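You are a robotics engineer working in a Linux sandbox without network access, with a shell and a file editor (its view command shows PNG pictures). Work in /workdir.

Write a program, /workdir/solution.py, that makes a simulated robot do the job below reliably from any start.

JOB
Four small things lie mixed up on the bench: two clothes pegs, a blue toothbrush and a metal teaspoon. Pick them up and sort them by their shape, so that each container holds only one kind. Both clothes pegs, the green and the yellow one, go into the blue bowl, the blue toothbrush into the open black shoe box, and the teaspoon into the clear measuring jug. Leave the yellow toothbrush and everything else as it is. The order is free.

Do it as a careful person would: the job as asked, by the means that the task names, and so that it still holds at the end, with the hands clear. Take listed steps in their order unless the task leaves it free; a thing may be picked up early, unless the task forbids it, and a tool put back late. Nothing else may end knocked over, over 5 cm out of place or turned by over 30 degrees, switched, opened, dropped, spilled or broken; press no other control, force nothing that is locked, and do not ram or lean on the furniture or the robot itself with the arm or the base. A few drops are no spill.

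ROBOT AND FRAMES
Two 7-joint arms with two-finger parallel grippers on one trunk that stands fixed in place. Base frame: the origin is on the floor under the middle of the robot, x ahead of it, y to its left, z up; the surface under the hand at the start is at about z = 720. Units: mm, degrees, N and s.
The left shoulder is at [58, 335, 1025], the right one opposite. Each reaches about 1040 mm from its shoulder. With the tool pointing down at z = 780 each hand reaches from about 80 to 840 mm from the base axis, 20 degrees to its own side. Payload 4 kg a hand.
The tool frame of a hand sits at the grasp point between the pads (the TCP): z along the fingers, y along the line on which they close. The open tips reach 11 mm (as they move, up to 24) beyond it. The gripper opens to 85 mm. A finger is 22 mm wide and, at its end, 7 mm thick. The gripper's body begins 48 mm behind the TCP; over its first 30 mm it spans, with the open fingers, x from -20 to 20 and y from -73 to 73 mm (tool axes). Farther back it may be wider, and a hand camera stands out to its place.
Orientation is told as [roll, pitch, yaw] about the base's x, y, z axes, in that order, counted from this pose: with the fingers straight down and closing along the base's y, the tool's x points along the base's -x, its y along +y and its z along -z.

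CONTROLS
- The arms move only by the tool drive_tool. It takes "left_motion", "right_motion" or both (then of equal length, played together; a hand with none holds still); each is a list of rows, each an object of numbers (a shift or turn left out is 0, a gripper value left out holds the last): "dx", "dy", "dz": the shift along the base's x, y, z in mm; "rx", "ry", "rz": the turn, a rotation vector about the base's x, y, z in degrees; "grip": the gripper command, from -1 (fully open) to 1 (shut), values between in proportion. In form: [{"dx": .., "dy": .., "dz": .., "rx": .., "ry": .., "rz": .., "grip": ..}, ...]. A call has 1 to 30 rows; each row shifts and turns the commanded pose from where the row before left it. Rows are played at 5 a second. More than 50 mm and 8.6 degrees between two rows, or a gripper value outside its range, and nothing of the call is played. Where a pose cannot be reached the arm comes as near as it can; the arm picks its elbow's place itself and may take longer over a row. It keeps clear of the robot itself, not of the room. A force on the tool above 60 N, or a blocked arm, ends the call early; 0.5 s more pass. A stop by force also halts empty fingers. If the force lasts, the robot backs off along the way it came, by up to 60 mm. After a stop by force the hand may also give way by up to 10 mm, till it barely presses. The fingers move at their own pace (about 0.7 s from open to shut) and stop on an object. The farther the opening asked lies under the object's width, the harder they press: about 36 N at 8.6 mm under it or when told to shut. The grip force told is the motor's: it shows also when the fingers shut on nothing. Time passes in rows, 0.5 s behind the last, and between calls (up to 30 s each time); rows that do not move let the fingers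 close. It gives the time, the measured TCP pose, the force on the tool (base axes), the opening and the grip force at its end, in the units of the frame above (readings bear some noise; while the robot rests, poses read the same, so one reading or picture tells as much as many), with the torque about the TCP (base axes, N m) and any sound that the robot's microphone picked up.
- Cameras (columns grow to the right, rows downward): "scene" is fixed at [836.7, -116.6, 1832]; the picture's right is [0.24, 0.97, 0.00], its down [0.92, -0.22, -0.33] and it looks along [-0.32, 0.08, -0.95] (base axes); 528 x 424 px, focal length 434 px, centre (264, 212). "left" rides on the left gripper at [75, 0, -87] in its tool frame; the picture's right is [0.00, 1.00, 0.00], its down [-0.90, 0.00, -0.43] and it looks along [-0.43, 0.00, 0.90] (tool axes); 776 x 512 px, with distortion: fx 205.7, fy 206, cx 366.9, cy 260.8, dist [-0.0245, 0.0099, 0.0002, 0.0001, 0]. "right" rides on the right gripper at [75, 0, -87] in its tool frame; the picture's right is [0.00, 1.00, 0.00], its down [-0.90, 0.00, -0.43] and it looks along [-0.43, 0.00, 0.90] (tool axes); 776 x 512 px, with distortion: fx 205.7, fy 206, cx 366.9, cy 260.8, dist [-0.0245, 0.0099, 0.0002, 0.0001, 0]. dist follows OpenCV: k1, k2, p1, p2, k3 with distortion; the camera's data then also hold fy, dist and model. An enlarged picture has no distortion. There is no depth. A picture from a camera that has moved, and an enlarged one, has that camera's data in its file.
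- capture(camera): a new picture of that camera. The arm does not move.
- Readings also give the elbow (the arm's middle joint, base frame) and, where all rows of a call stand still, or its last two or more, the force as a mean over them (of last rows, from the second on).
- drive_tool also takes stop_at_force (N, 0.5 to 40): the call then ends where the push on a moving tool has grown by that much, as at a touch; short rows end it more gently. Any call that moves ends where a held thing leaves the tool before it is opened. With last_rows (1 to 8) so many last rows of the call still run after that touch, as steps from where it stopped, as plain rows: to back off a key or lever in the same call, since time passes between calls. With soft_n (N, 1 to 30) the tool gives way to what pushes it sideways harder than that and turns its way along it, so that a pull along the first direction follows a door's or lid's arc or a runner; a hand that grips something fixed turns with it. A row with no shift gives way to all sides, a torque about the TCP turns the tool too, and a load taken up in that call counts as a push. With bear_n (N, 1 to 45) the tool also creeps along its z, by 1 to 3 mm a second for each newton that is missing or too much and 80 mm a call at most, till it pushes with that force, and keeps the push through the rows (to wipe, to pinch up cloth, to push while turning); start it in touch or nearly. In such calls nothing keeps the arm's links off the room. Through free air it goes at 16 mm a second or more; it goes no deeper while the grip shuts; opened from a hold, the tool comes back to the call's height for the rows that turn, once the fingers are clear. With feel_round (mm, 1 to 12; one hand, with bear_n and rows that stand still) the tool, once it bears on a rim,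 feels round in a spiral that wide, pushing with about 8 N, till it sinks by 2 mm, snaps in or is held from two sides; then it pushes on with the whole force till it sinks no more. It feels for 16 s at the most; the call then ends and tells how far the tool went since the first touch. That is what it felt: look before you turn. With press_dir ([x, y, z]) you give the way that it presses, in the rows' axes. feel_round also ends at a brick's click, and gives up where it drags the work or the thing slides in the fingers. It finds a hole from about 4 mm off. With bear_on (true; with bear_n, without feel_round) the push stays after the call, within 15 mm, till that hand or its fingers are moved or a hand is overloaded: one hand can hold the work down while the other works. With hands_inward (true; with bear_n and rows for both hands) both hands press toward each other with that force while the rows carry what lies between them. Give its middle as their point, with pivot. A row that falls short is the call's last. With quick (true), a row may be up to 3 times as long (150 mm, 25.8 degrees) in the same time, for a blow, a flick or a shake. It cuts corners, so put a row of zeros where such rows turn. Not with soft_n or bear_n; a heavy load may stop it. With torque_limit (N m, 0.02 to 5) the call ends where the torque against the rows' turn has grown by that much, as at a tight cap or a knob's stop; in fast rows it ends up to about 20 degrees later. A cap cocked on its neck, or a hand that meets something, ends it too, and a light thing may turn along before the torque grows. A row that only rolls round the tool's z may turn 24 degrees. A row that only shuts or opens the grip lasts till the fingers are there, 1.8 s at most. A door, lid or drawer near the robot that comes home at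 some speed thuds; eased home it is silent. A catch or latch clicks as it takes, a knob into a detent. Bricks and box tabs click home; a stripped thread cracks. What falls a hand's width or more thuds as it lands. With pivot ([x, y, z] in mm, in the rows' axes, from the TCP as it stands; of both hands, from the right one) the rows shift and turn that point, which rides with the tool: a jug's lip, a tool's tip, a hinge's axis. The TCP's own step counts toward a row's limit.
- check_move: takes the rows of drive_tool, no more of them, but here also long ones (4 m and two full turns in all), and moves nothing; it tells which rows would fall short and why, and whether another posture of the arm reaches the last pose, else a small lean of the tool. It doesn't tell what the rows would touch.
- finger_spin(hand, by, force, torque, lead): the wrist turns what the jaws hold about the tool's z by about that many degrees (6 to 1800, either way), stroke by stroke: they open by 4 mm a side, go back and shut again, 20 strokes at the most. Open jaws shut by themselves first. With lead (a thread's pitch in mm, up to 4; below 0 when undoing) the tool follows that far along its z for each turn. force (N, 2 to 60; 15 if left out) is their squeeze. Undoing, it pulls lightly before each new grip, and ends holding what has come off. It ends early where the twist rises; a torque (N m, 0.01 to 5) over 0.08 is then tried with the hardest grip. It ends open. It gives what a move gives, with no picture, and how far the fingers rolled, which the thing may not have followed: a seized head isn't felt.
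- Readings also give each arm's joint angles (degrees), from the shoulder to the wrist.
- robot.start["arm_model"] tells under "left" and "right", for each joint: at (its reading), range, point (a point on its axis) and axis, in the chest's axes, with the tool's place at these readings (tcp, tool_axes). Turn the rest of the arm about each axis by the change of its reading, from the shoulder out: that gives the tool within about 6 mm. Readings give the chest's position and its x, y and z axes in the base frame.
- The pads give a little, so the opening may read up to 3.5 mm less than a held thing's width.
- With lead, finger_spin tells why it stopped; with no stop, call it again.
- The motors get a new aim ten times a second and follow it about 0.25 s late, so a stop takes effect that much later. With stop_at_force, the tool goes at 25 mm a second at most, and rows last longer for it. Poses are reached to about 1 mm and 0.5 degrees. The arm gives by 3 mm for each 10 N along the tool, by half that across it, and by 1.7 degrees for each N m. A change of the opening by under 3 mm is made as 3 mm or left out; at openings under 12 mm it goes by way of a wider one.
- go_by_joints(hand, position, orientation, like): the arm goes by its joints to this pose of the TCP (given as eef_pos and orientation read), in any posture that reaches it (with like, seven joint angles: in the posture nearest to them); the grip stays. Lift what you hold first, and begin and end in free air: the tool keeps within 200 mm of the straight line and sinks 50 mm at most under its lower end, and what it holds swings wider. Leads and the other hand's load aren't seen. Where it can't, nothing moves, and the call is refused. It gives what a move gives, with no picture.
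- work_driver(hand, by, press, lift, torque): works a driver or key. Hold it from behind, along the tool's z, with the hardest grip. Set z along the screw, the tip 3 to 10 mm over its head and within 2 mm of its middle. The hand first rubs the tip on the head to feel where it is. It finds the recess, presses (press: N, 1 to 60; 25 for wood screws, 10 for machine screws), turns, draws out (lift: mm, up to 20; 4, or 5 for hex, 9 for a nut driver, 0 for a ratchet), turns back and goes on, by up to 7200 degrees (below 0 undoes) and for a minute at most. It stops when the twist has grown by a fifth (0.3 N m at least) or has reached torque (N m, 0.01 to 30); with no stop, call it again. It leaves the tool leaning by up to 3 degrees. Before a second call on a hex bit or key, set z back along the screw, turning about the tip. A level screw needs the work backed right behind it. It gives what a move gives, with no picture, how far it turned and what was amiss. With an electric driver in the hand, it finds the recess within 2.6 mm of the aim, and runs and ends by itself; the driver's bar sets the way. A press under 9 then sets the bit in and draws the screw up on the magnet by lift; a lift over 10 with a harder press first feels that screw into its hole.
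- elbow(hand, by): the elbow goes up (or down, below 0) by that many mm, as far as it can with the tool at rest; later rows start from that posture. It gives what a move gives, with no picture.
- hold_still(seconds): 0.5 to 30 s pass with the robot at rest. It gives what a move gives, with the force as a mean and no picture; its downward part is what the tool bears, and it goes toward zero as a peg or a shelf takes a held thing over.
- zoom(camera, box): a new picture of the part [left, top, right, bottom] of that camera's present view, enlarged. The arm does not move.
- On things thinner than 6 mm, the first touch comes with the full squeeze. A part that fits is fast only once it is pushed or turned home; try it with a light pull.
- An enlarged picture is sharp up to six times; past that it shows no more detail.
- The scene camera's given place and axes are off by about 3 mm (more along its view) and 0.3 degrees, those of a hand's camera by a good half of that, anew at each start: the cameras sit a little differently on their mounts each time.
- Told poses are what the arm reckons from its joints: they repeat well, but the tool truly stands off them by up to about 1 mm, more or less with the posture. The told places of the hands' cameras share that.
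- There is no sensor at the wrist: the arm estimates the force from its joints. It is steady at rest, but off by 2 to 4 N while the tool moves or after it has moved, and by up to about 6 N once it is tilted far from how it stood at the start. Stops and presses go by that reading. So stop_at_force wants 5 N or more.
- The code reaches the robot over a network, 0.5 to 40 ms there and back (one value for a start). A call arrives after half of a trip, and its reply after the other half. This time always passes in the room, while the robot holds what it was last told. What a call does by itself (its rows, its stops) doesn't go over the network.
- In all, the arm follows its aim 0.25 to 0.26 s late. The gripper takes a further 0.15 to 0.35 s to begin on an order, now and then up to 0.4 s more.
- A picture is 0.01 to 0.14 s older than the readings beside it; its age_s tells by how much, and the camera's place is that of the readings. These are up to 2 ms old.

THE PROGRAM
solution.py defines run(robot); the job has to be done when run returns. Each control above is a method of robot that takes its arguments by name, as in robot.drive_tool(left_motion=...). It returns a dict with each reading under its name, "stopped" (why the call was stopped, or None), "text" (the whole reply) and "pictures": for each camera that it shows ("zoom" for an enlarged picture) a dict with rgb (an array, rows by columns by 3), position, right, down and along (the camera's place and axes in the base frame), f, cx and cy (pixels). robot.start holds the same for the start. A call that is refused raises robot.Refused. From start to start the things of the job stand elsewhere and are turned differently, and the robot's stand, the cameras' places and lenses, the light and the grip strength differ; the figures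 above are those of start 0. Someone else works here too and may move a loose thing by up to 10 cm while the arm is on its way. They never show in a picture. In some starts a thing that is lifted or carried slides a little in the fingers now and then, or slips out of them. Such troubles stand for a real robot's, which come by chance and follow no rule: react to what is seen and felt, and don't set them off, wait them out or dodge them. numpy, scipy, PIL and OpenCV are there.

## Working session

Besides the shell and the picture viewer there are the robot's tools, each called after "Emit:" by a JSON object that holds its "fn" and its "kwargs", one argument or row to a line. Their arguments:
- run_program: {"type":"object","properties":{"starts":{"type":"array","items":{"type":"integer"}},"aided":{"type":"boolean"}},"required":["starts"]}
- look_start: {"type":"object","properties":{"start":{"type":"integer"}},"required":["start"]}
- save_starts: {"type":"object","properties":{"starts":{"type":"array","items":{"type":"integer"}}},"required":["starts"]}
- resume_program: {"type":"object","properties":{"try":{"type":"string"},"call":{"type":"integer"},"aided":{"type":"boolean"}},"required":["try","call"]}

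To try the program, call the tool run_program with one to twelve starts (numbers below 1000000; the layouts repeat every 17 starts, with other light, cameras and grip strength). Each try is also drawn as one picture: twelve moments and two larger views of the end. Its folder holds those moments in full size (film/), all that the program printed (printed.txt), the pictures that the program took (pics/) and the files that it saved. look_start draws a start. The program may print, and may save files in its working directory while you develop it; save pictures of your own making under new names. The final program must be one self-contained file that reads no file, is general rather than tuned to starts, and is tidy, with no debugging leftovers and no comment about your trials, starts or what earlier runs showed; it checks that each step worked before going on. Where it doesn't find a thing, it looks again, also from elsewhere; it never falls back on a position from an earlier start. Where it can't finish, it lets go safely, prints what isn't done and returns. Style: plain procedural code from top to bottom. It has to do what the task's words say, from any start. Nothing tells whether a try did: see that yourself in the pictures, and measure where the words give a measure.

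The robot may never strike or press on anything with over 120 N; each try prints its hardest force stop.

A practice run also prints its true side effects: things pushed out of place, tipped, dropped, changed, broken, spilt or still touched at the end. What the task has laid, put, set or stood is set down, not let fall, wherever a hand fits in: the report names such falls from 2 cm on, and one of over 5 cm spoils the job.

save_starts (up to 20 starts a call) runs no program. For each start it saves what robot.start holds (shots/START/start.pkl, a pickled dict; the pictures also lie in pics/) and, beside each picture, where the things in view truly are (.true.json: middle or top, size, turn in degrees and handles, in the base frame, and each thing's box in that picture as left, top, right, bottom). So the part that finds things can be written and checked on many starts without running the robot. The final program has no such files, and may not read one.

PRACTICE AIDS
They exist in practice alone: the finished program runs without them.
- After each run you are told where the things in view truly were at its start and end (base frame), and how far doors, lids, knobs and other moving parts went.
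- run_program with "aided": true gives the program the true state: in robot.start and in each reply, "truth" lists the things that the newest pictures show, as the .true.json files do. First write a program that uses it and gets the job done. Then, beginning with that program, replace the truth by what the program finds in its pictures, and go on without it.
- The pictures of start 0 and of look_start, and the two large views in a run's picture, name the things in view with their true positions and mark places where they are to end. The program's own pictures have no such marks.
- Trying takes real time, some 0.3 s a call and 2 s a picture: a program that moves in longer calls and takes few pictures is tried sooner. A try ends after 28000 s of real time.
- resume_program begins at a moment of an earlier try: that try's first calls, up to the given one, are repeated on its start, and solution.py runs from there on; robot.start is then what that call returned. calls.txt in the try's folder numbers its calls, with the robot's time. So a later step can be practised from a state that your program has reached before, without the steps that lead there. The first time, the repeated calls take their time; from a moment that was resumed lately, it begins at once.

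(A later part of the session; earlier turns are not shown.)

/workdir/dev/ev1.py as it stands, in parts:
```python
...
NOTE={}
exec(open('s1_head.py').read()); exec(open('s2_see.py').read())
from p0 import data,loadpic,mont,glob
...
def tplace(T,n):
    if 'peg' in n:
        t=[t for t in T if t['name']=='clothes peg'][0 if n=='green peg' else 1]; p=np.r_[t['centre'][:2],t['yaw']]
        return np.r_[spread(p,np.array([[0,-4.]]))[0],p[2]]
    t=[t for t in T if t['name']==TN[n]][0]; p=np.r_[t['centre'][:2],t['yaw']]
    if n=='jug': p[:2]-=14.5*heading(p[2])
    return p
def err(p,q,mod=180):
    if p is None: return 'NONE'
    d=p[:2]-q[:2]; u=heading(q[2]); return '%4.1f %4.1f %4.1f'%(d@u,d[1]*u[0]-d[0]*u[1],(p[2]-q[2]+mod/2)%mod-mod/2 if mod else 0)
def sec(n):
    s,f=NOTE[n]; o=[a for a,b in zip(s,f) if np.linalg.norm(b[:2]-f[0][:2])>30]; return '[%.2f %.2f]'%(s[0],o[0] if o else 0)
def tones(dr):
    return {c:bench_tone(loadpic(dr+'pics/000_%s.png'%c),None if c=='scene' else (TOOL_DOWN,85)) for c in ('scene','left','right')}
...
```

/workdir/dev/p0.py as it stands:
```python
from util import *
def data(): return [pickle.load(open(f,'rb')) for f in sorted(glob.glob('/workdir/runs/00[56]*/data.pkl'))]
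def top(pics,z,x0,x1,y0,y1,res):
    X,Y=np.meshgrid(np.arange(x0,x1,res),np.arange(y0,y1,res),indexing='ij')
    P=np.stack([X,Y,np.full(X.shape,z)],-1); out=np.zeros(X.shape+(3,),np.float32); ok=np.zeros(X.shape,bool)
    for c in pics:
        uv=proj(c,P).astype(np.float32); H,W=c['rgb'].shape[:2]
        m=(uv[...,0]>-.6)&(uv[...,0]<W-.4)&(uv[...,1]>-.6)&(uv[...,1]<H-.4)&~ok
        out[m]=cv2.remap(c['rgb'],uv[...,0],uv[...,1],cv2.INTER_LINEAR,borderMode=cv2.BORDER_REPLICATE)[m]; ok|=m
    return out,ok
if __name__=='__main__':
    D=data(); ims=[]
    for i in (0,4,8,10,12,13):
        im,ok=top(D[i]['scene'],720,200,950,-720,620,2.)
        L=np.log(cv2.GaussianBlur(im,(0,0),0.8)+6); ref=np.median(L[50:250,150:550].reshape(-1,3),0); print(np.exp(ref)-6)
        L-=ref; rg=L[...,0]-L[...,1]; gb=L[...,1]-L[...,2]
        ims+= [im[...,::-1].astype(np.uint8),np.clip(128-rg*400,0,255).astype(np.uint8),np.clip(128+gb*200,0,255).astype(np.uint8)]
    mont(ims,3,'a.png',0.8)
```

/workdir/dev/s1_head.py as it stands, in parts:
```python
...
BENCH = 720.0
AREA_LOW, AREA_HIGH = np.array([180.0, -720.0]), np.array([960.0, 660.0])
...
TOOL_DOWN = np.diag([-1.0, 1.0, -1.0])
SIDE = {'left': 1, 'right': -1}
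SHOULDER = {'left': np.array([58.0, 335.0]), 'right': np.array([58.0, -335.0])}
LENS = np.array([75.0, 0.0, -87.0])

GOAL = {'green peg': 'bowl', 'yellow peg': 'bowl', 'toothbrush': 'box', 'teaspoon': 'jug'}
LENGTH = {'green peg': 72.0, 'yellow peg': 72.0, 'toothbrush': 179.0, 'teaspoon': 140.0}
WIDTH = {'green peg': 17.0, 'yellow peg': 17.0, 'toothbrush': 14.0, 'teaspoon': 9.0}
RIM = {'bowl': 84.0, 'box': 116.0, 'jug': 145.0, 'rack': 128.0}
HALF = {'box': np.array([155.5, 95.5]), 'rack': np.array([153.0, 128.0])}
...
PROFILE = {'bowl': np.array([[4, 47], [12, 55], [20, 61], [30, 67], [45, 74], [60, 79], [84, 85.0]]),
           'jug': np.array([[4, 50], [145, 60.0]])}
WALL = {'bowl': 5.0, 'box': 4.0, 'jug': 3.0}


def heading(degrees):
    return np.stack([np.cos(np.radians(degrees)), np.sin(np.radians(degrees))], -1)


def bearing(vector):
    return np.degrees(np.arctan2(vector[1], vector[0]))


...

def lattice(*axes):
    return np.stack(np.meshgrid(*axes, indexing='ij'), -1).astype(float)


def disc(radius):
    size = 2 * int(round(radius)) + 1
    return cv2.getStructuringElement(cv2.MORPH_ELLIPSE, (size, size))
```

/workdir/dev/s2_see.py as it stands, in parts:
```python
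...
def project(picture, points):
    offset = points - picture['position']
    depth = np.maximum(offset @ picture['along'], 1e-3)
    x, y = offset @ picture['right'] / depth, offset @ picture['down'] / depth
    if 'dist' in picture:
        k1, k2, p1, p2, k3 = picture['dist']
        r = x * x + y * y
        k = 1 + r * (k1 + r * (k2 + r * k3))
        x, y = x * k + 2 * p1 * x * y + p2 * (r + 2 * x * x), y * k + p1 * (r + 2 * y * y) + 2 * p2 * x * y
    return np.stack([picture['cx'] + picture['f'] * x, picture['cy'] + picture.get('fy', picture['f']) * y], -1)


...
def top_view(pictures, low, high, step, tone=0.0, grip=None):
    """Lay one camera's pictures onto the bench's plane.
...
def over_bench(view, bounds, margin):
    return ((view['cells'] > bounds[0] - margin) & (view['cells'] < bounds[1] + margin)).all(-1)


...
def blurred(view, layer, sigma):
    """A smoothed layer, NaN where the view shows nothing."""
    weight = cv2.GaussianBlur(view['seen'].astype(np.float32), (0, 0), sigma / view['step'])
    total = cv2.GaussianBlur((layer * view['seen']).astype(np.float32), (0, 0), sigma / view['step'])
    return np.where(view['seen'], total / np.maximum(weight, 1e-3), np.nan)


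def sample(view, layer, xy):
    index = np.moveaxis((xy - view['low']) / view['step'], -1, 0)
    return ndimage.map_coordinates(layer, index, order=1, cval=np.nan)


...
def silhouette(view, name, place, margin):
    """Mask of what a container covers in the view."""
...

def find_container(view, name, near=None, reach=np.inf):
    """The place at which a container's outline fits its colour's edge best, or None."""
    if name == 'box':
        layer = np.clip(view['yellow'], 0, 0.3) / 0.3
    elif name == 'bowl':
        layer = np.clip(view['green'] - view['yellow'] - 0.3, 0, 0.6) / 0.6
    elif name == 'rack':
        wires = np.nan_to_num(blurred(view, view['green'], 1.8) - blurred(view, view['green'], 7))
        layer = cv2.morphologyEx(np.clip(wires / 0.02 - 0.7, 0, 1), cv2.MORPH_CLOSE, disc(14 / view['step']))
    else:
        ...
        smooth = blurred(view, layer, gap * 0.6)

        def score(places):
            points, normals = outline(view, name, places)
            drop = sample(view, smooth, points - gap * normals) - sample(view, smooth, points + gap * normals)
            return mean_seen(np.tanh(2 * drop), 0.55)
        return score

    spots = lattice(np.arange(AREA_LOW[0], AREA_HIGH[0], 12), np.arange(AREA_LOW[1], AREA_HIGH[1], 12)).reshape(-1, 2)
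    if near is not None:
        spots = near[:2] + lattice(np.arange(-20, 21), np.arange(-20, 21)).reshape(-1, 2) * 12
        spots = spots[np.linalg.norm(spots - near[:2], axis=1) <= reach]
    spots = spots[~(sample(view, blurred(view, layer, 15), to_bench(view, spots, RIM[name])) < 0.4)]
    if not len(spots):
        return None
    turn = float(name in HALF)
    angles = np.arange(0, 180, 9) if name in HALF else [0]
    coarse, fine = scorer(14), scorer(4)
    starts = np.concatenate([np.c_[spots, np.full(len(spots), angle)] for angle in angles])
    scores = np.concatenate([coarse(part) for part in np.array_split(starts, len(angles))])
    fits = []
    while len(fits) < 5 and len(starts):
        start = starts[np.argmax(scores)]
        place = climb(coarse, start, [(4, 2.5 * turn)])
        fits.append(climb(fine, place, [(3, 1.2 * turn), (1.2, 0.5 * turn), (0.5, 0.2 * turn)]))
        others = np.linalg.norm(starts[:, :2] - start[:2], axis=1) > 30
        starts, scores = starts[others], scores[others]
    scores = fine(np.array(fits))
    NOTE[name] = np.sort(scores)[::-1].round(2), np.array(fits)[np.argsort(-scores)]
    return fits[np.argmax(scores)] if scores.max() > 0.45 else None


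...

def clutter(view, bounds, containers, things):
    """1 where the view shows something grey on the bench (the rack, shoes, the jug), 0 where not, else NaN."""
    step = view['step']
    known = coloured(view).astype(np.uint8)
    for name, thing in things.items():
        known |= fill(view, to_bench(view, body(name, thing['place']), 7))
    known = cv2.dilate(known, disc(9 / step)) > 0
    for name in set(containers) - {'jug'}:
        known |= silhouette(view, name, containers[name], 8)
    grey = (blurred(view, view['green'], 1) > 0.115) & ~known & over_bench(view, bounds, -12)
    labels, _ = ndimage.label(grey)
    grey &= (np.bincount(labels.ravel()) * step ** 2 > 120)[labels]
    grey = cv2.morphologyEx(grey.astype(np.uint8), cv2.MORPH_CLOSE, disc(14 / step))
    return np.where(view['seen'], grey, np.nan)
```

```bash
cd /workdir/dev && python3 - <<'E'
s=open('s2_see.py').read()
s=s.replace('''def find_container(view, name, near=None, reach=np.inf):
    """The place at which a container's outline fits its colour's edge best, or None."""''','''def find_fixture(view, name, low, high):
    """The place between these corners at which a container's or the rack's outline fits best, or None."""''')
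a=s.index("    spots = lattice(np.arange(AREA_LOW[0]"); b=s.index("    spots = spots[~(sample(view, blurred(view, layer, 15)")
s=s[:a]+"    spots = lattice(np.arange(low[0], high[0], 12), np.arange(low[1], high[1], 12)).reshape(-1, 2)\n"+s[b:]
a=s.index("def clutter(")
s=s[:a]+'''def find_clutter(view, bounds, fixtures):
    """A map of the distance to other bulky things, which show as wide grey patches."""
    step = view['step']
    grey = (blurred(view, view['green'], 1) > 0.115) & over_bench(view, bounds, -12)
    for name, place in fixtures.items():
        grey &= ~silhouette(view, name, place, 45 if name == 'jug' else 8)
    grey = cv2.morphologyEx(grey.astype(np.uint8), cv2.MORPH_OPEN, disc(18 / step))
    away = np.minimum(cv2.distanceTransform(1 - grey, cv2.DIST_L2, 3), 999) * step
    return {'low': view['low'], 'step': step, 'away': away}
'''
open('s2_see.py','w').write(s)
E
cat > ev6.py <<'E'
from ev1 import *
for i,(d,dr) in enumerate(zip(D,dirs)):
    tone=tones(dr); T=d['truth']; s=''
    for k,n in ((0,'green peg'),(1,'yellow peg'),(2,'toothbrush'),(4,'teaspoon')):
        c=d['close'][k]; q=tplace(T,n); v=top_view(c['pics'][1:],q[:2]-520,q[:2]+520,2.5,tone[c['hand']],(c['pose'][1],0))
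        for f in ('box','bowl','jug'):
            p=tplace(T,f)
            if f=='box':
                o=abs((q[:2]-p[:2])@np.array([heading(p[2]),heading(p[2]+90)]).T)-HALF[f]; g=np.linalg.norm(np.maximum(o,0))
            else: g=np.linalg.norm(q[:2]-p[:2])-85
            if g<130:
                t0=time.time(); NOTE.pop(f,0); r=find_fixture(v,f,p[:2]-125,p[:2]+125)
                s+=f"{n[:2]}/{f} {g:.0f}: {err(r,p,180 if f=='box' else 0)} {sec(f) if f in NOTE else ''} | "
    print(i,s)
E
python3 ev6.py
```

```text
0 gr/bowl 128: -5.6 -0.1  0.0 [0.60 0.11] | ye/box 96: 58.5 -60.4 -89.5 [0.52 0.47] | ye/bowl 79: -1.4 -3.2  0.0 [0.83 0.00] | te/box 111: -3.9  3.3 -0.2 [0.46 0.29] | 
1 gr/bowl 30:  0.7 -0.3  0.0 [0.89 0.00] | ye/box 34:  0.4  0.2 -0.3 [0.83 0.54] | ye/bowl 127:  1.7 -2.6  0.0 [0.89 0.12] | te/box 125: -0.2 -2.5 -1.0 [0.48 0.42] | te/jug 110: -2.2 -0.5  0.0 [0.75 0.33] | 
2 gr/box 65: -1.7  0.5 -0.1 [0.81 0.55] | te/box 74:  1.8 -5.5 -0.2 [0.60 0.58] | 
3 gr/bowl 129: NONE [0.23 0.10] | ye/box 88: -0.8 -1.5 -0.6 [0.61 0.49] | ye/bowl 93:  3.3  0.2  0.0 [0.88 0.12] | 
4 ye/box 91: NONE [0.40 0.30] | te/box 42:  1.8 -1.5 -0.2 [0.79 0.52] | 
5 gr/box 54: -2.3  3.0 -0.2 [0.73 0.50] | gr/bowl 115:  2.1  0.9  0.0 [0.84 0.12] | to/box 83: -1.5  1.7 -0.1 [0.61 0.50] | te/box 109:  2.3 -3.2 -0.4 [0.66 0.48] | te/jug 122:  1.7 -1.9  0.0 [0.97 0.29] | 
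6 ye/box 59:  3.7 -2.2  0.0 [0.66 0.62] | to/jug 120:  3.6 -2.0  0.0 [0.82 0.00] | te/box 92: NONE [0.43 0.33] | te/jug 99:  1.5  2.6  0.0 [0.91 0.30] | 
7 ye/box 121: -61.0 -62.8 -90.0 [0.51 0.47] | te/box 120: NONE [0.38 0.31] | 
8 gr/box 60:  1.5 -3.3 -0.2 [0.66 0.54] | ye/box 48: -0.7 -3.8 -0.4 [0.80 0.59] | te/box 93:  3.0 -1.5 -0.3 [0.77 0.53] | te/jug 108: -3.3 -3.2  0.0 [0.85 0.25] | 
9 te/box 100: NONE [0.33 0.27] | 
10 gr/box 87:  1.2 -1.5  0.0 [0.70 0.62] | gr/bowl 103:  0.7  1.4  0.0 [0.80 0.12] | te/box 120: NONE [0.31 0.30] | 
11 gr/bowl 110:  3.8  0.4  0.0 [0.83 0.15] | ye/box 128: -1.0  1.7  0.3 [0.53 0.47] | ye/bowl 94:  2.3  3.6  0.0 [0.70 0.11] | te/box 97:  0.0 -3.2 -1.0 [0.64 0.56] | te/jug 121: -5.2  3.2  0.0 [0.84 0.00] | 
12 ye/box 76:  0.5 -1.0 -0.4 [0.71 0.55] | te/box 62:  4.0 -4.5 -0.1 [0.62 0.55] | 
13 gr/bowl 126: NONE [0.37 0.12] | ye/box 68: -1.5 -0.8 -0.1 [0.80 0.60] | te/box 110: NONE [0.36 0.31] | 
14 ye/box 120: -2.2  1.3  0.1 [0.64 0.48] | ye/bowl 70: -5.4 -1.8  0.0 [0.89 0.00] | te/box 78:  1.5 -2.3 -0.2 [0.59 0.56] | 
15 gr/box 56: -0.2 -1.5 -0.8 [0.79 0.56] | ye/bowl 129:  1.4 -0.9  0.0 [0.85 0.11] | te/box 112: NONE [0.44 0.41] | 
16 gr/bowl 127:  3.0  1.7  0.0 [0.76 0.16] | te/box 108: NONE [0.37 0.27] | 
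```

```bash
cd /workdir/dev && sed -i 's/if scores.max() > 0.45 else None/if scores.max() > 0.55 else None/' s2_see.py && cat >> s1_head.py <<'E'
E
python3 - <<'E'
s=open('s1_head.py').read()
s=s.replace("""LENS = np.array([75.0, 0.0, -87.0])
""","""PARK = {'left': ((300, 430, 1130), 65), 'right': ((300, -430, 1130), -65)}
LENS = np.array([75.0, 0.0, -87.0])
WRIST, WRIST_REACH, SHOULDER_Z = 310.0, (245, 728), 1025.0
CRUISE = BENCH + 210
RUN_UP = 80.0
""")
s=s.replace("""WALL = {'bowl': 5.0, 'box': 4.0, 'jug': 3.0}
""","""OUTER = {'bowl': 85.0, 'jug': 98.0}
WALL = {'bowl': 5.0, 'box': 4.0, 'jug': 3.0}
FLOOR = {None: 0.0, 'bowl': 4.0, 'box': 4.0, 'jug': 4.0, 'rack': 0.0}
""")
s=s.replace('''def lattice(''','''def unspread(place, xy):
    """The own coordinates (along, across) of bench points, for a thing at this place."""
    return (xy - place[:2]) @ heading(place[2] + np.array([0, 90])).T


def turned(axis, degrees):
    """Rotation matrices about the axis 'x', 'y' or 'z'."""
    vectors = np.multiply.outer(degrees, np.eye(3)['xyz'.index(axis)])
    return Rotation.from_rotvec(vectors, degrees=True).as_matrix()


def wrap(degrees, period=360):
    return (degrees + period / 2) % period - period / 2


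def lattice(''')
open('s1_head.py','w').write(s)
E
cat > s3_plan.py <<'E'


# ---------------------------------------------------------------- planning

def tip_reach(opening):
    """How far the finger tips reach beyond the TCP."""
    return np.sqrt(57.5 ** 2 - (opening / 2 - 5.7) ** 2) - 33


def hand_points(opening):
    """Points on the outside of the hand and its camera, in the tool frame."""
    tip, pad = tip_reach(opening), opening / 2
    knuckle = np.interp(opening, [30, 85], [66, 73])
    sections = np.array([[-200, 34, 34], [-103, 34, 36], [-85, 22, 42], [-72, 20, knuckle],
                         [tip - 46, 19.5, pad + 30], [tip - 7, 11, pad + 14], [tip - 3, 11, pad + 7], [tip, 8, pad + 7]])
    ring = lattice([-1, 0, 1], [-1, -0.5, 0, 0.5, 1]).reshape(-1, 2)
    ring = ring[abs(ring).max(1) == 1]
    parts = [np.c_[ring * [np.interp(z, sections[:, 0], sections[:, k]) for k in (1, 2)], np.full(len(ring), z)]
             for z in np.r_[sections[:, 0], np.arange(-112, tip - 10, 10)]]
    for x, y, z in (((65, 95), 15, (-86, -118)), ((-62, -30), 20, (-86, -122)), ((30, 75), 46, (-138, -172))):
        parts.append(lattice(np.linspace(*x, 3), [-y, 0, y], z).reshape(-1, 3))
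    return np.concatenate(parts)


def underside(name):
    """Points on a small thing as it lies, in its own frame."""
    if name == 'teaspoon':
        return np.array([[-70, 0, 0], [-25, 0, 6], [17, 0, 12], [45, 0, 0], [48, -14, 9], [48, 14, 9], [70, 0, 9.0]])
    return lattice(np.linspace(-0.5, 0.5, 7) * LENGTH[name], [-WIDTH[name] / 2, WIDTH[name] / 2], [0]).reshape(-1, 3)


def beyond(own, half):
    """Signed distance of points from a rectangle with these half sizes."""
    over = abs(own) - half
    return np.linalg.norm(np.maximum(over, 0), axis=-1) + np.minimum(over.max(-1), 0)


def wall_distance(name, place, xy):
    """Signed distance on the bench from a fixture's rim."""
    if name in HALF:
        return beyond(unspread(place, xy), HALF[name])
    return np.linalg.norm(xy - place[:2], axis=-1) - PROFILE[name][-1, 1]


def holder(cell, xy):
    """The fixture within whose rim this point lies, or None."""
    return next((name for name, place in cell['fixtures'].items() if wall_distance(name, place, xy) < -4), None)


def room(cell, points, inside, own):
    """How much room each point has. All under a rim counts as solid, but for the container worked in."""
    xy, height = points[..., :2], points[..., 2] - BENCH

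    def gap(aside, top):
        return beyond(np.maximum(np.stack([aside, height - top], -1) + 500, 0), 500)

    gaps = [np.full(height.shape, 200.0)]
    for name, place in cell['fixtures'].items():
        aside = wall_distance(name, place, xy)
        if name in PROFILE:
            radius = aside + PROFILE[name][-1, 1]
            aside = radius - np.interp(height, *PROFILE[name].T) if name == inside else radius - OUTER[name]
        gaps.append(gap(-aside - WALL[name] if name == inside and name in WALL else aside, RIM[name]))
    for name, thing in cell['things'].items():
        if name != own:
            spot = unspread(thing['place'], xy)
            spot[..., 1] = np.maximum(abs(spot[..., 1]) - 9 * (name == 'teaspoon') * (spot[..., 0] > 22), 0)
            aside = beyond(spot, np.array([LENGTH[name], WIDTH[name]]) / 2)
            gaps.append(2 + 2 * gap(aside, 15 + FLOOR[inside]))
    # Clutter is only known roughly, so it is shunned but rules nothing out.
    away = np.nan_to_num(sample(cell['clutter'], cell['clutter']['away'], xy), nan=200)
    return np.minimum(np.min(gaps, 0), np.maximum(gap(away, 110), 5))


def in_reach(hand, positions, axes):
    wrists = positions - WRIST * axes[..., 2] - np.r_[SHOULDER[hand], SHOULDER_Z]
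    distance = np.linalg.norm(wrists, axis=-1)
    return (distance > WRIST_REACH[0]) & (distance < WRIST_REACH[1])


def wrist_roll(hand, positions, axes):
    """The yaw of tool poses, and the yaw at which the arm's last joint stands mid-range there."""
    wrists = positions - WRIST * axes[..., 2]
    yaw = np.degrees(np.arctan2(-axes[..., 1, 0] - axes[..., 0, 1], axes[..., 1, 1] - axes[..., 0, 0]))
    return yaw, bearing((wrists[..., :2] - SHOULDER[hand]).T) + SIDE[hand] * 168


def best_poses(cell, hand, positions, axes, cost, points, inside, own):
    """The cheapest few (cost, index) among poses that are in reach and leave these tool points room.

    A point's fourth number is how much less room it needs than the others.
    """
    above = np.c_[positions[:, :2], np.maximum(positions[:, 2], CRUISE)]
    usable = in_reach(hand, positions, axes) & in_reach(hand, above, axes)
    cost = cost + np.maximum(abs(wrap(np.subtract(*wrist_roll(hand, positions, axes)))) - 120, 0) / 30
    order = np.array([index for index in np.argsort(cost) if usable[index] and np.isfinite(cost[index])], int)
    best = []
    for first in range(0, len(order), 150):
        part = order[first:first + 150]
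        if len(best) == 8 and cost[part[0]] > best[-1][0]:
            break
        placed = positions[part, None] + points[:, :3] @ axes[part].transpose(0, 2, 1)
        least = (room(cell, placed, inside, own) + points[:, 3]).min(1)
        total = cost[part] + np.maximum(18 - least, 0) ** 2 / 25
        best = sorted(best + list(zip(total[least > 3], part[least > 3])))[:8]
        NOTE.setdefault('least', {}).update(zip(part, least))
    return best


def plan_grasps(cell, hand, name):
    """Ways to take a thing with this hand, best first."""
    place = cell['things'][name]['place']
    inside = holder(cell, place[:2])
    # The spoon is taken near its handle's end with the hand leaning that way, so that it can hang into the jug.
    if name == 'teaspoon':
        offsets, offset_cost, liked_pitch = [-29, -38, -48, -18, -6], [0, 0.5, 1, 0.8, 1.6], -25
    elif name == 'toothbrush':
        offsets, offset_cost, liked_pitch = [0, -15, 15, -35, 30, -55], [0, 0.3, 0.5, 1.2, 1.5, 3], 0
    else:
        offsets, offset_cost, liked_pitch = [0, 10, -10], [0, 1.5, 1.5], 0
    styles = [(0, WIDTH[name], WIDTH[name] + 26, 0), (0, WIDTH[name], WIDTH[name] + 14, 0.8)]
    if 'peg' in name:
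        styles.append((90, LENGTH[name], 85, 4))
    grasps = []
    for across, width, opening, style_cost in styles:
        choices = lattice([0] if across else range(len(offsets)), [0, -15, 15], [0, -8, 8, -16, 16],
                          [0, -12, 12, -25, 25, -35, 35], [0, 180]).reshape(-1, 5)
        choice, twist, roll, pitch, flip = choices.T
        offset = np.take(offsets, choice.astype(int))
        tilt = turned('y', pitch) @ turned('z', flip) @ TOOL_DOWN
        own_axes = turned('z', across + twist) @ turned('x', roll) @ tilt
        points = hand_points(opening)
        lowest = (own_axes[:, 2] @ points.T).min(1)
        closing = (tip_reach(width) - tip_reach(opening)) * -own_axes[:, 2, 2]
        own = np.c_[offset, 0 * offset, 0 * offset] - tip_reach(width) * own_axes[..., 2]
        own[:, 2] = closing + 1.2 - lowest

        # Both pads have to reach well down the thing's sides.
        corners = lattice([-1, 1], [-width / 2, width / 2], [0, 1]).reshape(2, 2, 2, 3).transpose(1, 0, 2, 3).reshape(2, 4, 3)
        corners = np.stack([corners[..., 0] * (8 + 3 * corners[..., 2]), corners[..., 1],
                            tip_reach(width) - 3 * corners[..., 2]], -1)
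        pads = own[:, None, None] + np.einsum('nij,pcj->npci', own_axes, corners)
        top = np.interp(pads[..., 0], [-70, -50, 17], [1.5, 4.3, 14]) if name == 'teaspoon' else 10
        bite = (top - pads[..., 2]).max(2).min(1)

        cost = (style_cost + np.take(offset_cost, choice.astype(int)) + abs(pitch - liked_pitch) / 15
                + (roll / 8) ** 2 + 1.5 * (twist / 15) ** 2 + np.maximum(5 - bite, 0))
        cost[(bite < 2.5) | ((twist != 0) & bool(across))] = np.inf
        axes = turned('z', place[2]) @ own_axes
        positions = own @ turned('z', place[2]).T + np.r_[place[:2], BENCH + FLOOR[inside]]
        swept = np.concatenate([points, points - [0, 0, RUN_UP / 2], points - [0, 0, RUN_UP]])
        for total, k in best_poses(cell, hand, positions, axes, cost, np.c_[swept, np.zeros(len(swept))], inside, name):
            square = turned('z', across) @ tilt[k]
            seat = np.r_[offset[k] - tip_reach(width) * square[0, 2], -tip_reach(width) * square[1, 2], own[k, 2]]
            grasps.append({'cost': total, 'position': positions[k], 'axes': axes[k], 'opening': opening,
                           'width': width, 'rise': closing[k] + 1.2, 'tilt': tilt[k], 'centre': -seat @ square,
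                           'shape': (underside(name) - seat) @ square,
                           'NOTE': (across, opening, offset[k], *choices[k, 1:], round(bite[k], 1), round(NOTE['least'][k]))})
    return sorted(grasps, key=lambda grasp: grasp['cost'])[:8]


def release_opening(grasp):
    return min(grasp['width'] + 13, 85)


def plan_set_downs(cell, hand, name, grasp, goal, drops):
    """Poses in which to let go of the held thing, best first: in its container, or else on a free spot."""
    slopes, liked_slope = ([45, 55, 65, 75], 57) if goal == 'jug' else ([0, -12, 12, -25, 25], 0)
    if goal:
        spots = lattice([0, -12, 12], [0, -18, 18, -30, 30] if goal == 'bowl' else [0]).reshape(-1, 2)
        spot_cost = abs(spots[:, 0]) / 20 + abs(abs(spots[:, 1]) - 18 * (goal == 'bowl')) / 25
    else:
        spots = lattice(np.arange(cell['bounds'][0][0] + 90, 600, 30), np.arange(-180, 271, 30)).reshape(-1, 2)
        free = room(cell, np.c_[spots, np.full(len(spots), BENCH)], None, name)
        spot_cost = np.maximum(160 - free, 0) / 15 + np.linalg.norm(spots - [430, 0], axis=1) / 150
        slopes = [0]
    choice, yaw, slope, drop = lattice(range(len(spots)), np.arange(0, 360, 15), slopes, drops).reshape(-1, 4).T
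    choice = choice.astype(int)
    axes = turned('z', yaw) @ turned('y', slope) @ grasp['tilt']
    middles = spots[choice]
    if goal:
        middles = cell['fixtures'][goal][:2] + np.einsum('nij,nj->ni', turned('z', yaw)[:, :2, :2], middles)
    points = hand_points(release_opening(grasp))
    lowest = (axes[:, 2] @ np.r_[grasp['shape'], points].T).min(1)
    positions = np.c_[middles - axes[:, :2] @ grasp['centre'], BENCH + FLOOR[goal] + drop - lowest]
    # The wrist is best kept over the bench's middle, where nothing tall stands.
    outward = np.linalg.norm((positions - WRIST * axes[..., 2])[:, :2] - [450, 0], axis=1)
    cost = spot_cost[choice] + abs(slope - liked_slope) / 12 + drop / 3 + np.maximum(outward - 300, 0) / 80
    if goal == 'box':
        cost += abs(wrap(yaw - cell['fixtures'][goal][2], 180)) / 30
    points = np.r_[np.c_[points, np.zeros(len(points))], np.c_[grasp['shape'], np.full(len(grasp['shape']), 10)]]
    return [{'cost': total, 'position': positions[k], 'axes': axes[k], 'middle': middles[k],
             'NOTE': (*spots[choice[k]], yaw[k], slope[k], drop[k], round(NOTE['least'][k]))}
            for total, k in best_poses(cell, hand, positions, axes, cost, points, goal, name)]
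E
cat > ev7.py <<'E'
from ev1 import *
exec(open('s3_plan.py').read())
np.set_printoptions(legacy='1.25')
f=lambda t:' '.join('%g'%x for x in t)
for i,d in enumerate(D):
    T=d['truth']; fx={n:tplace(T,n) for n in ('bowl','box','jug')}; fx['rack']=np.r_[fx['box'][:2]+[18,-345],90]
    if i==0: fx['rack']=np.r_[fx['box'][:2]+[-1,-352],90]
    cell={'fixtures':fx,'things':{n:{'place':tplace(T,n)} for n in GOAL},'clutter':{'low':np.zeros(2),'step':1,'away':np.full((2,2),200.)},'bounds':[[300,-700],[900,500]]}
    for n in GOAL:
        t0=time.time(); h='right' if n=='teaspoon' else 'left'
        G=plan_grasps(cell,h,n); s=''
        if not G: h='left' if h=='right' else 'right'; G=plan_grasps(cell,h,n); s='OTHER '
        if not G: print(i,n,'NO GRASP'); continue
        t1=time.time(); P=plan_set_downs(cell,h,n,G[0],GOAL[n],[0,6,12,18])
        if G[0]['cost']>0.7 or not P or P[0]['cost']>2.5 or i==0: print(i,n[:6],s,'%.1f'%G[0]['cost'],f(G[0]['NOTE']),'| put','%.1f'%P[0]['cost'] if P else None,P and f(P[0]['NOTE']),'| %.1f %.1fs'%(t1-t0,time.time()-t1))
E
python3 ev7.py
```

```text
0 green   0.0 0 43 0 0 0 0 0 8.8 61 | put 1.4 0 0 225 0 0 15 | 0.9 0.3s
0 yellow  0.0 0 43 0 0 0 0 0 8.8 28 | put 1.4 0 0 225 0 0 15 | 0.9 0.3s
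0 toothb  0.0 0 40 0 0 0 0 180 8.8 65 | put 2.3 0 0 285 -25 0 20 | 0.8 0.1s
0 teaspo  0.0 0 35 -29 0 0 -25 180 5.1 28 | put 15.4 -12 0 15 55 18 3 | 0.8 0.9s
1 green   6.7 0 31 -10 -15 0 -35 0 8.8 14 | put 2.9 0 0 45 25 0 16 | 2.0 0.9s
1 yellow  6.0 90 85 0 0 0 -25 180 8.8 15 | put 17.5 0 0 240 25 18 4 | 1.4 5.6s
1 teaspo  0.8 0 35 -29 0 0 -25 0 5.1 14 | put 15.4 -12 0 105 55 18 3 | 0.8 0.9s
2 green   3.1 0 31 0 0 8 0 0 4.5 14 | put 1.1 0 0 225 0 0 15 | 0.8 0.3s
2 teaspo  1.5 0 35 -29 15 0 -25 0 5 21 | put 16.1 -12 0 75 55 18 3 | 0.8 0.8s
3 teaspo  0.0 0 35 -29 0 0 -25 180 5.1 116 | put 15.5 -12 0 90 55 18 3 | 0.7 0.9s
4 yellow  0.8 0 43 0 0 0 12 0 8.8 26 | put 1.9 0 0 45 -12 0 16 | 0.8 0.6s
4 teaspo  12.6 0 23 -6 -15 16 35 0 4.3 19 | put None [] | 1.3 0.8s
5 green   6.2 0 31 0 -15 -8 -35 180 4.5 17 | put 3.2 0 0 60 25 0 18 | 1.8 1.0s
5 teaspo  1.5 0 35 -29 0 0 -12 180 5 14 | put None [] | 0.8 0.7s
6 green   0.0 0 43 0 0 0 0 180 8.8 79 | put 3.3 0 0 0 0 0 15 | 0.8 0.4s
6 yellow  3.3 0 43 0 -15 0 -25 180 8.8 16 | put 4.2 0 0 75 12 0 13 | 0.8 1.1s
6 teaspo  0.0 0 35 -29 0 0 -25 0 5.1 20 | put 15.4 -12 0 120 55 18 3 | 0.7 0.8s
7 green   0.0 0 43 0 0 0 0 0 8.8 45 | put 2.5 0 0 225 0 0 15 | 0.8 0.4s
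7 yellow  0.0 0 43 0 0 0 0 180 8.8 29 | put 2.5 0 0 0 0 0 15 | 0.8 0.4s
7 teaspo  0.0 0 35 -29 0 0 -25 0 5.1 135 | put 15.4 -12 0 90 55 18 3 | 0.8 0.9s
8 green   1.8 0 31 0 0 0 -12 0 8.8 21 | put 2.9 0 0 255 12 0 16 | 0.8 0.8s
8 yellow  2.5 0 31 0 0 0 -25 180 8.8 22 | put 3.0 0 0 75 12 0 13 | 0.9 1.2s
8 teaspo  2.5 0 35 -29 0 0 0 180 7.3 13 | put None [] | 0.8 0.8s
9 green   0.0 0 43 0 0 0 0 180 8.8 79 | put 2.8 0 0 0 0 0 15 | 0.8 0.4s
9 yellow  0.0 0 43 0 0 0 0 0 8.8 40 | put 2.8 0 0 225 0 0 15 | 0.9 0.5s
9 teaspo  2.9 0 35 -29 0 0 12 0 7.3 15 | put None [] | 0.8 0.7s
10 teaspo  0.0 0 35 -29 0 0 -25 0 5.1 64 | put 15.4 -12 0 90 55 18 3 | 0.8 0.9s
11 teaspo  0.0 0 35 -29 0 0 -25 180 5.1 36 | put 15.4 -12 0 60 55 18 3 | 0.8 0.8s
12 yellow  0.8 0 43 0 0 0 12 0 8.8 21 | put 2.8 0 0 90 -12 0 16 | 0.9 0.7s
12 teaspo  0.0 0 35 -29 0 0 -25 0 5.1 20 | put 16.2 -12 0 90 55 18 3 | 0.8 0.9s
13 yellow  2.3 0 43 0 0 0 35 0 8.8 19 | put 2.9 0 0 255 -25 0 18 | 0.8 0.8s
13 teaspo  0.0 0 35 -29 0 0 -25 0 5.1 30 | put 15.4 -12 0 90 55 18 3 | 0.8 0.8s
14 yellow  1.7 0 43 0 0 0 -12 180 8.8 13 | put 1.9 0 0 0 12 0 16 | 0.8 0.7s
14 teaspo  0.0 0 35 -29 0 0 -25 0 5.1 21 | put 16.7 -12 0 75 55 18 3 | 0.8 0.9s
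15 green   1.7 0 43 0 0 0 25 0 8.8 17 | put 2.9 0 0 225 -12 0 13 | 0.8 0.8s
15 teaspo  0.0 0 35 -29 0 0 -25 0 5.1 77 | put 16.2 -12 0 90 55 18 3 | 0.8 0.9s
16 toothb  0.7 0 40 15 0 0 0 180 8.8 16 | put 1.0 0 0 0 -12 0 26 | 0.7 0.2s
16 teaspo  0.1 0 35 -29 0 0 -25 180 5.1 16 | put 15.4 -12 0 45 55 18 3 | 0.9 0.9s
```

```bash
cd /workdir/dev && python3 - <<'E'
s=open('s3_plan.py').read()
a=s.index("    sections = np.array([[-200"); b=s.index("    for x, y, z in (((65")
s=s[:a]+'''    # Each cross-section is an octagon: its z, the corner on the x side, the corner on the y side.
    sections = np.array([[-200, 40, 17, 17, 40], [-103, 39, 16, 16, 39], [-85, 30, 30, 15, 42], [-72, 20, 30, 14, knuckle],
                         [tip - 46, 19.5, pad + 14, 14, pad + 30], [tip - 7, 11, pad + 7, 11, pad + 14],
                         [tip - 3, 11, pad, 11, pad + 7], [tip, 8, pad, 8, pad + 7]])
    parts = []
    for z in np.r_[sections[:, 0], np.arange(-112, tip - 10, 9)]:
        x1, y1, x2, y2 = (np.interp(z, sections[:, 0], column) for column in sections.T[1:])
        quarter = np.array([[x1, 0, z], [x1, y1 / 2, z], [x1, y1, z], [x2, y2, z], [0, y2, z]])
        parts.append(np.unique((quarter * lattice([-1, 1], [-1, 1], [1])).reshape(-1, 3), axis=0))
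'''+s[b:]
open('s3_plan.py','w').write(s)
E
cat > ev8.py <<'E'
from ev1 import *
exec(open('s3_plan.py').read())
cell={'fixtures':{'jug':np.zeros(3)},'things':{},'clutter':{'low':np.zeros(2),'step':1,'away':np.full((2,2),200.)}}
print(len(hand_points(20)))
for opening in (15,21):
 pts=hand_points(opening)
 for off in (-29,-38,-48):
  for pitch in (0,-12,-25,-35):
    tilt=turned('y',pitch)@TOOL_DOWN; own=np.r_[off,0,0]-tip_reach(9)*tilt[:,2]; own[2]=1.2-(tilt[2]@hand_points(9).T).min()
    shape=(underside('teaspoon')-own)@tilt; centre=-own@tilt; out=[]
    for want in (6,10):
      best=None
      for drop in range(0,50,2):
        for slope in range(40,90,5):
          for a in range(-36,13,4):
            A=turned('y',slope)@tilt; p=np.r_[np.array([a,0])-A[:2]@centre,BENCH+4+drop-(A[2]@shape.T).min()]
            g=min(room(cell,p+pts@A.T,'jug',None).min(),room(cell,p+shape@A.T,'jug',None).min()+3)
            if g>=want and (best is None or g>best[3]): best=(drop,slope,a,round(g))
        if best: break
      out.append(best)
    print(opening,off,pitch,out)
E
python3 ev8.py
```

```text
422
15 -29 0 [None, None]
15 -29 -12 [(32, 55, -8, 6), (38, 55, -12, 11)]
15 -29 -25 [(18, 55, -12, 7), (24, 65, -20, 11)]
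15 -29 -35 [(4, 55, -8, 7), (14, 65, -16, 11)]
15 -38 0 [(46, 50, -8, 6), None]
15 -38 -12 [(24, 55, -12, 6), (30, 55, -8, 11)]
15 -38 -25 [(6, 60, -16, 6), (14, 65, -20, 10)]
15 -38 -35 [(0, 65, -20, 8), (4, 70, -24, 10)]
15 -48 0 [(40, 50, -8, 7), (48, 55, -12, 12)]
15 -48 -12 [(16, 55, -12, 7), (20, 55, -8, 11)]
15 -48 -25 [(0, 55, -8, 8), (4, 60, -12, 10)]
15 -48 -35 [(0, 60, -8, 14), (0, 60, -8, 14)]
21 -29 0 [None, None]
21 -29 -12 [(32, 55, -12, 6), (40, 55, -20, 12)]
21 -29 -25 [(18, 65, -24, 6), (26, 65, -24, 12)]
21 -29 -35 [(8, 70, -28, 6), (14, 65, -20, 10)]
21 -38 0 [(46, 50, -8, 6), None]
21 -38 -12 [(24, 55, -12, 6), (32, 55, -8, 10)]
21 -38 -25 [(10, 60, -16, 7), (16, 65, -20, 10)]
21 -38 -35 [(0, 60, -16, 7), (6, 60, -12, 11)]
21 -48 0 [(40, 50, -8, 7), (48, 55, -12, 12)]
21 -48 -12 [(16, 55, -12, 7), (22, 55, -8, 11)]
21 -48 -25 [(0, 60, -16, 7), (6, 60, -12, 11)]
21 -48 -35 [(0, 60, -8, 12), (0, 60, -8, 12)]
```

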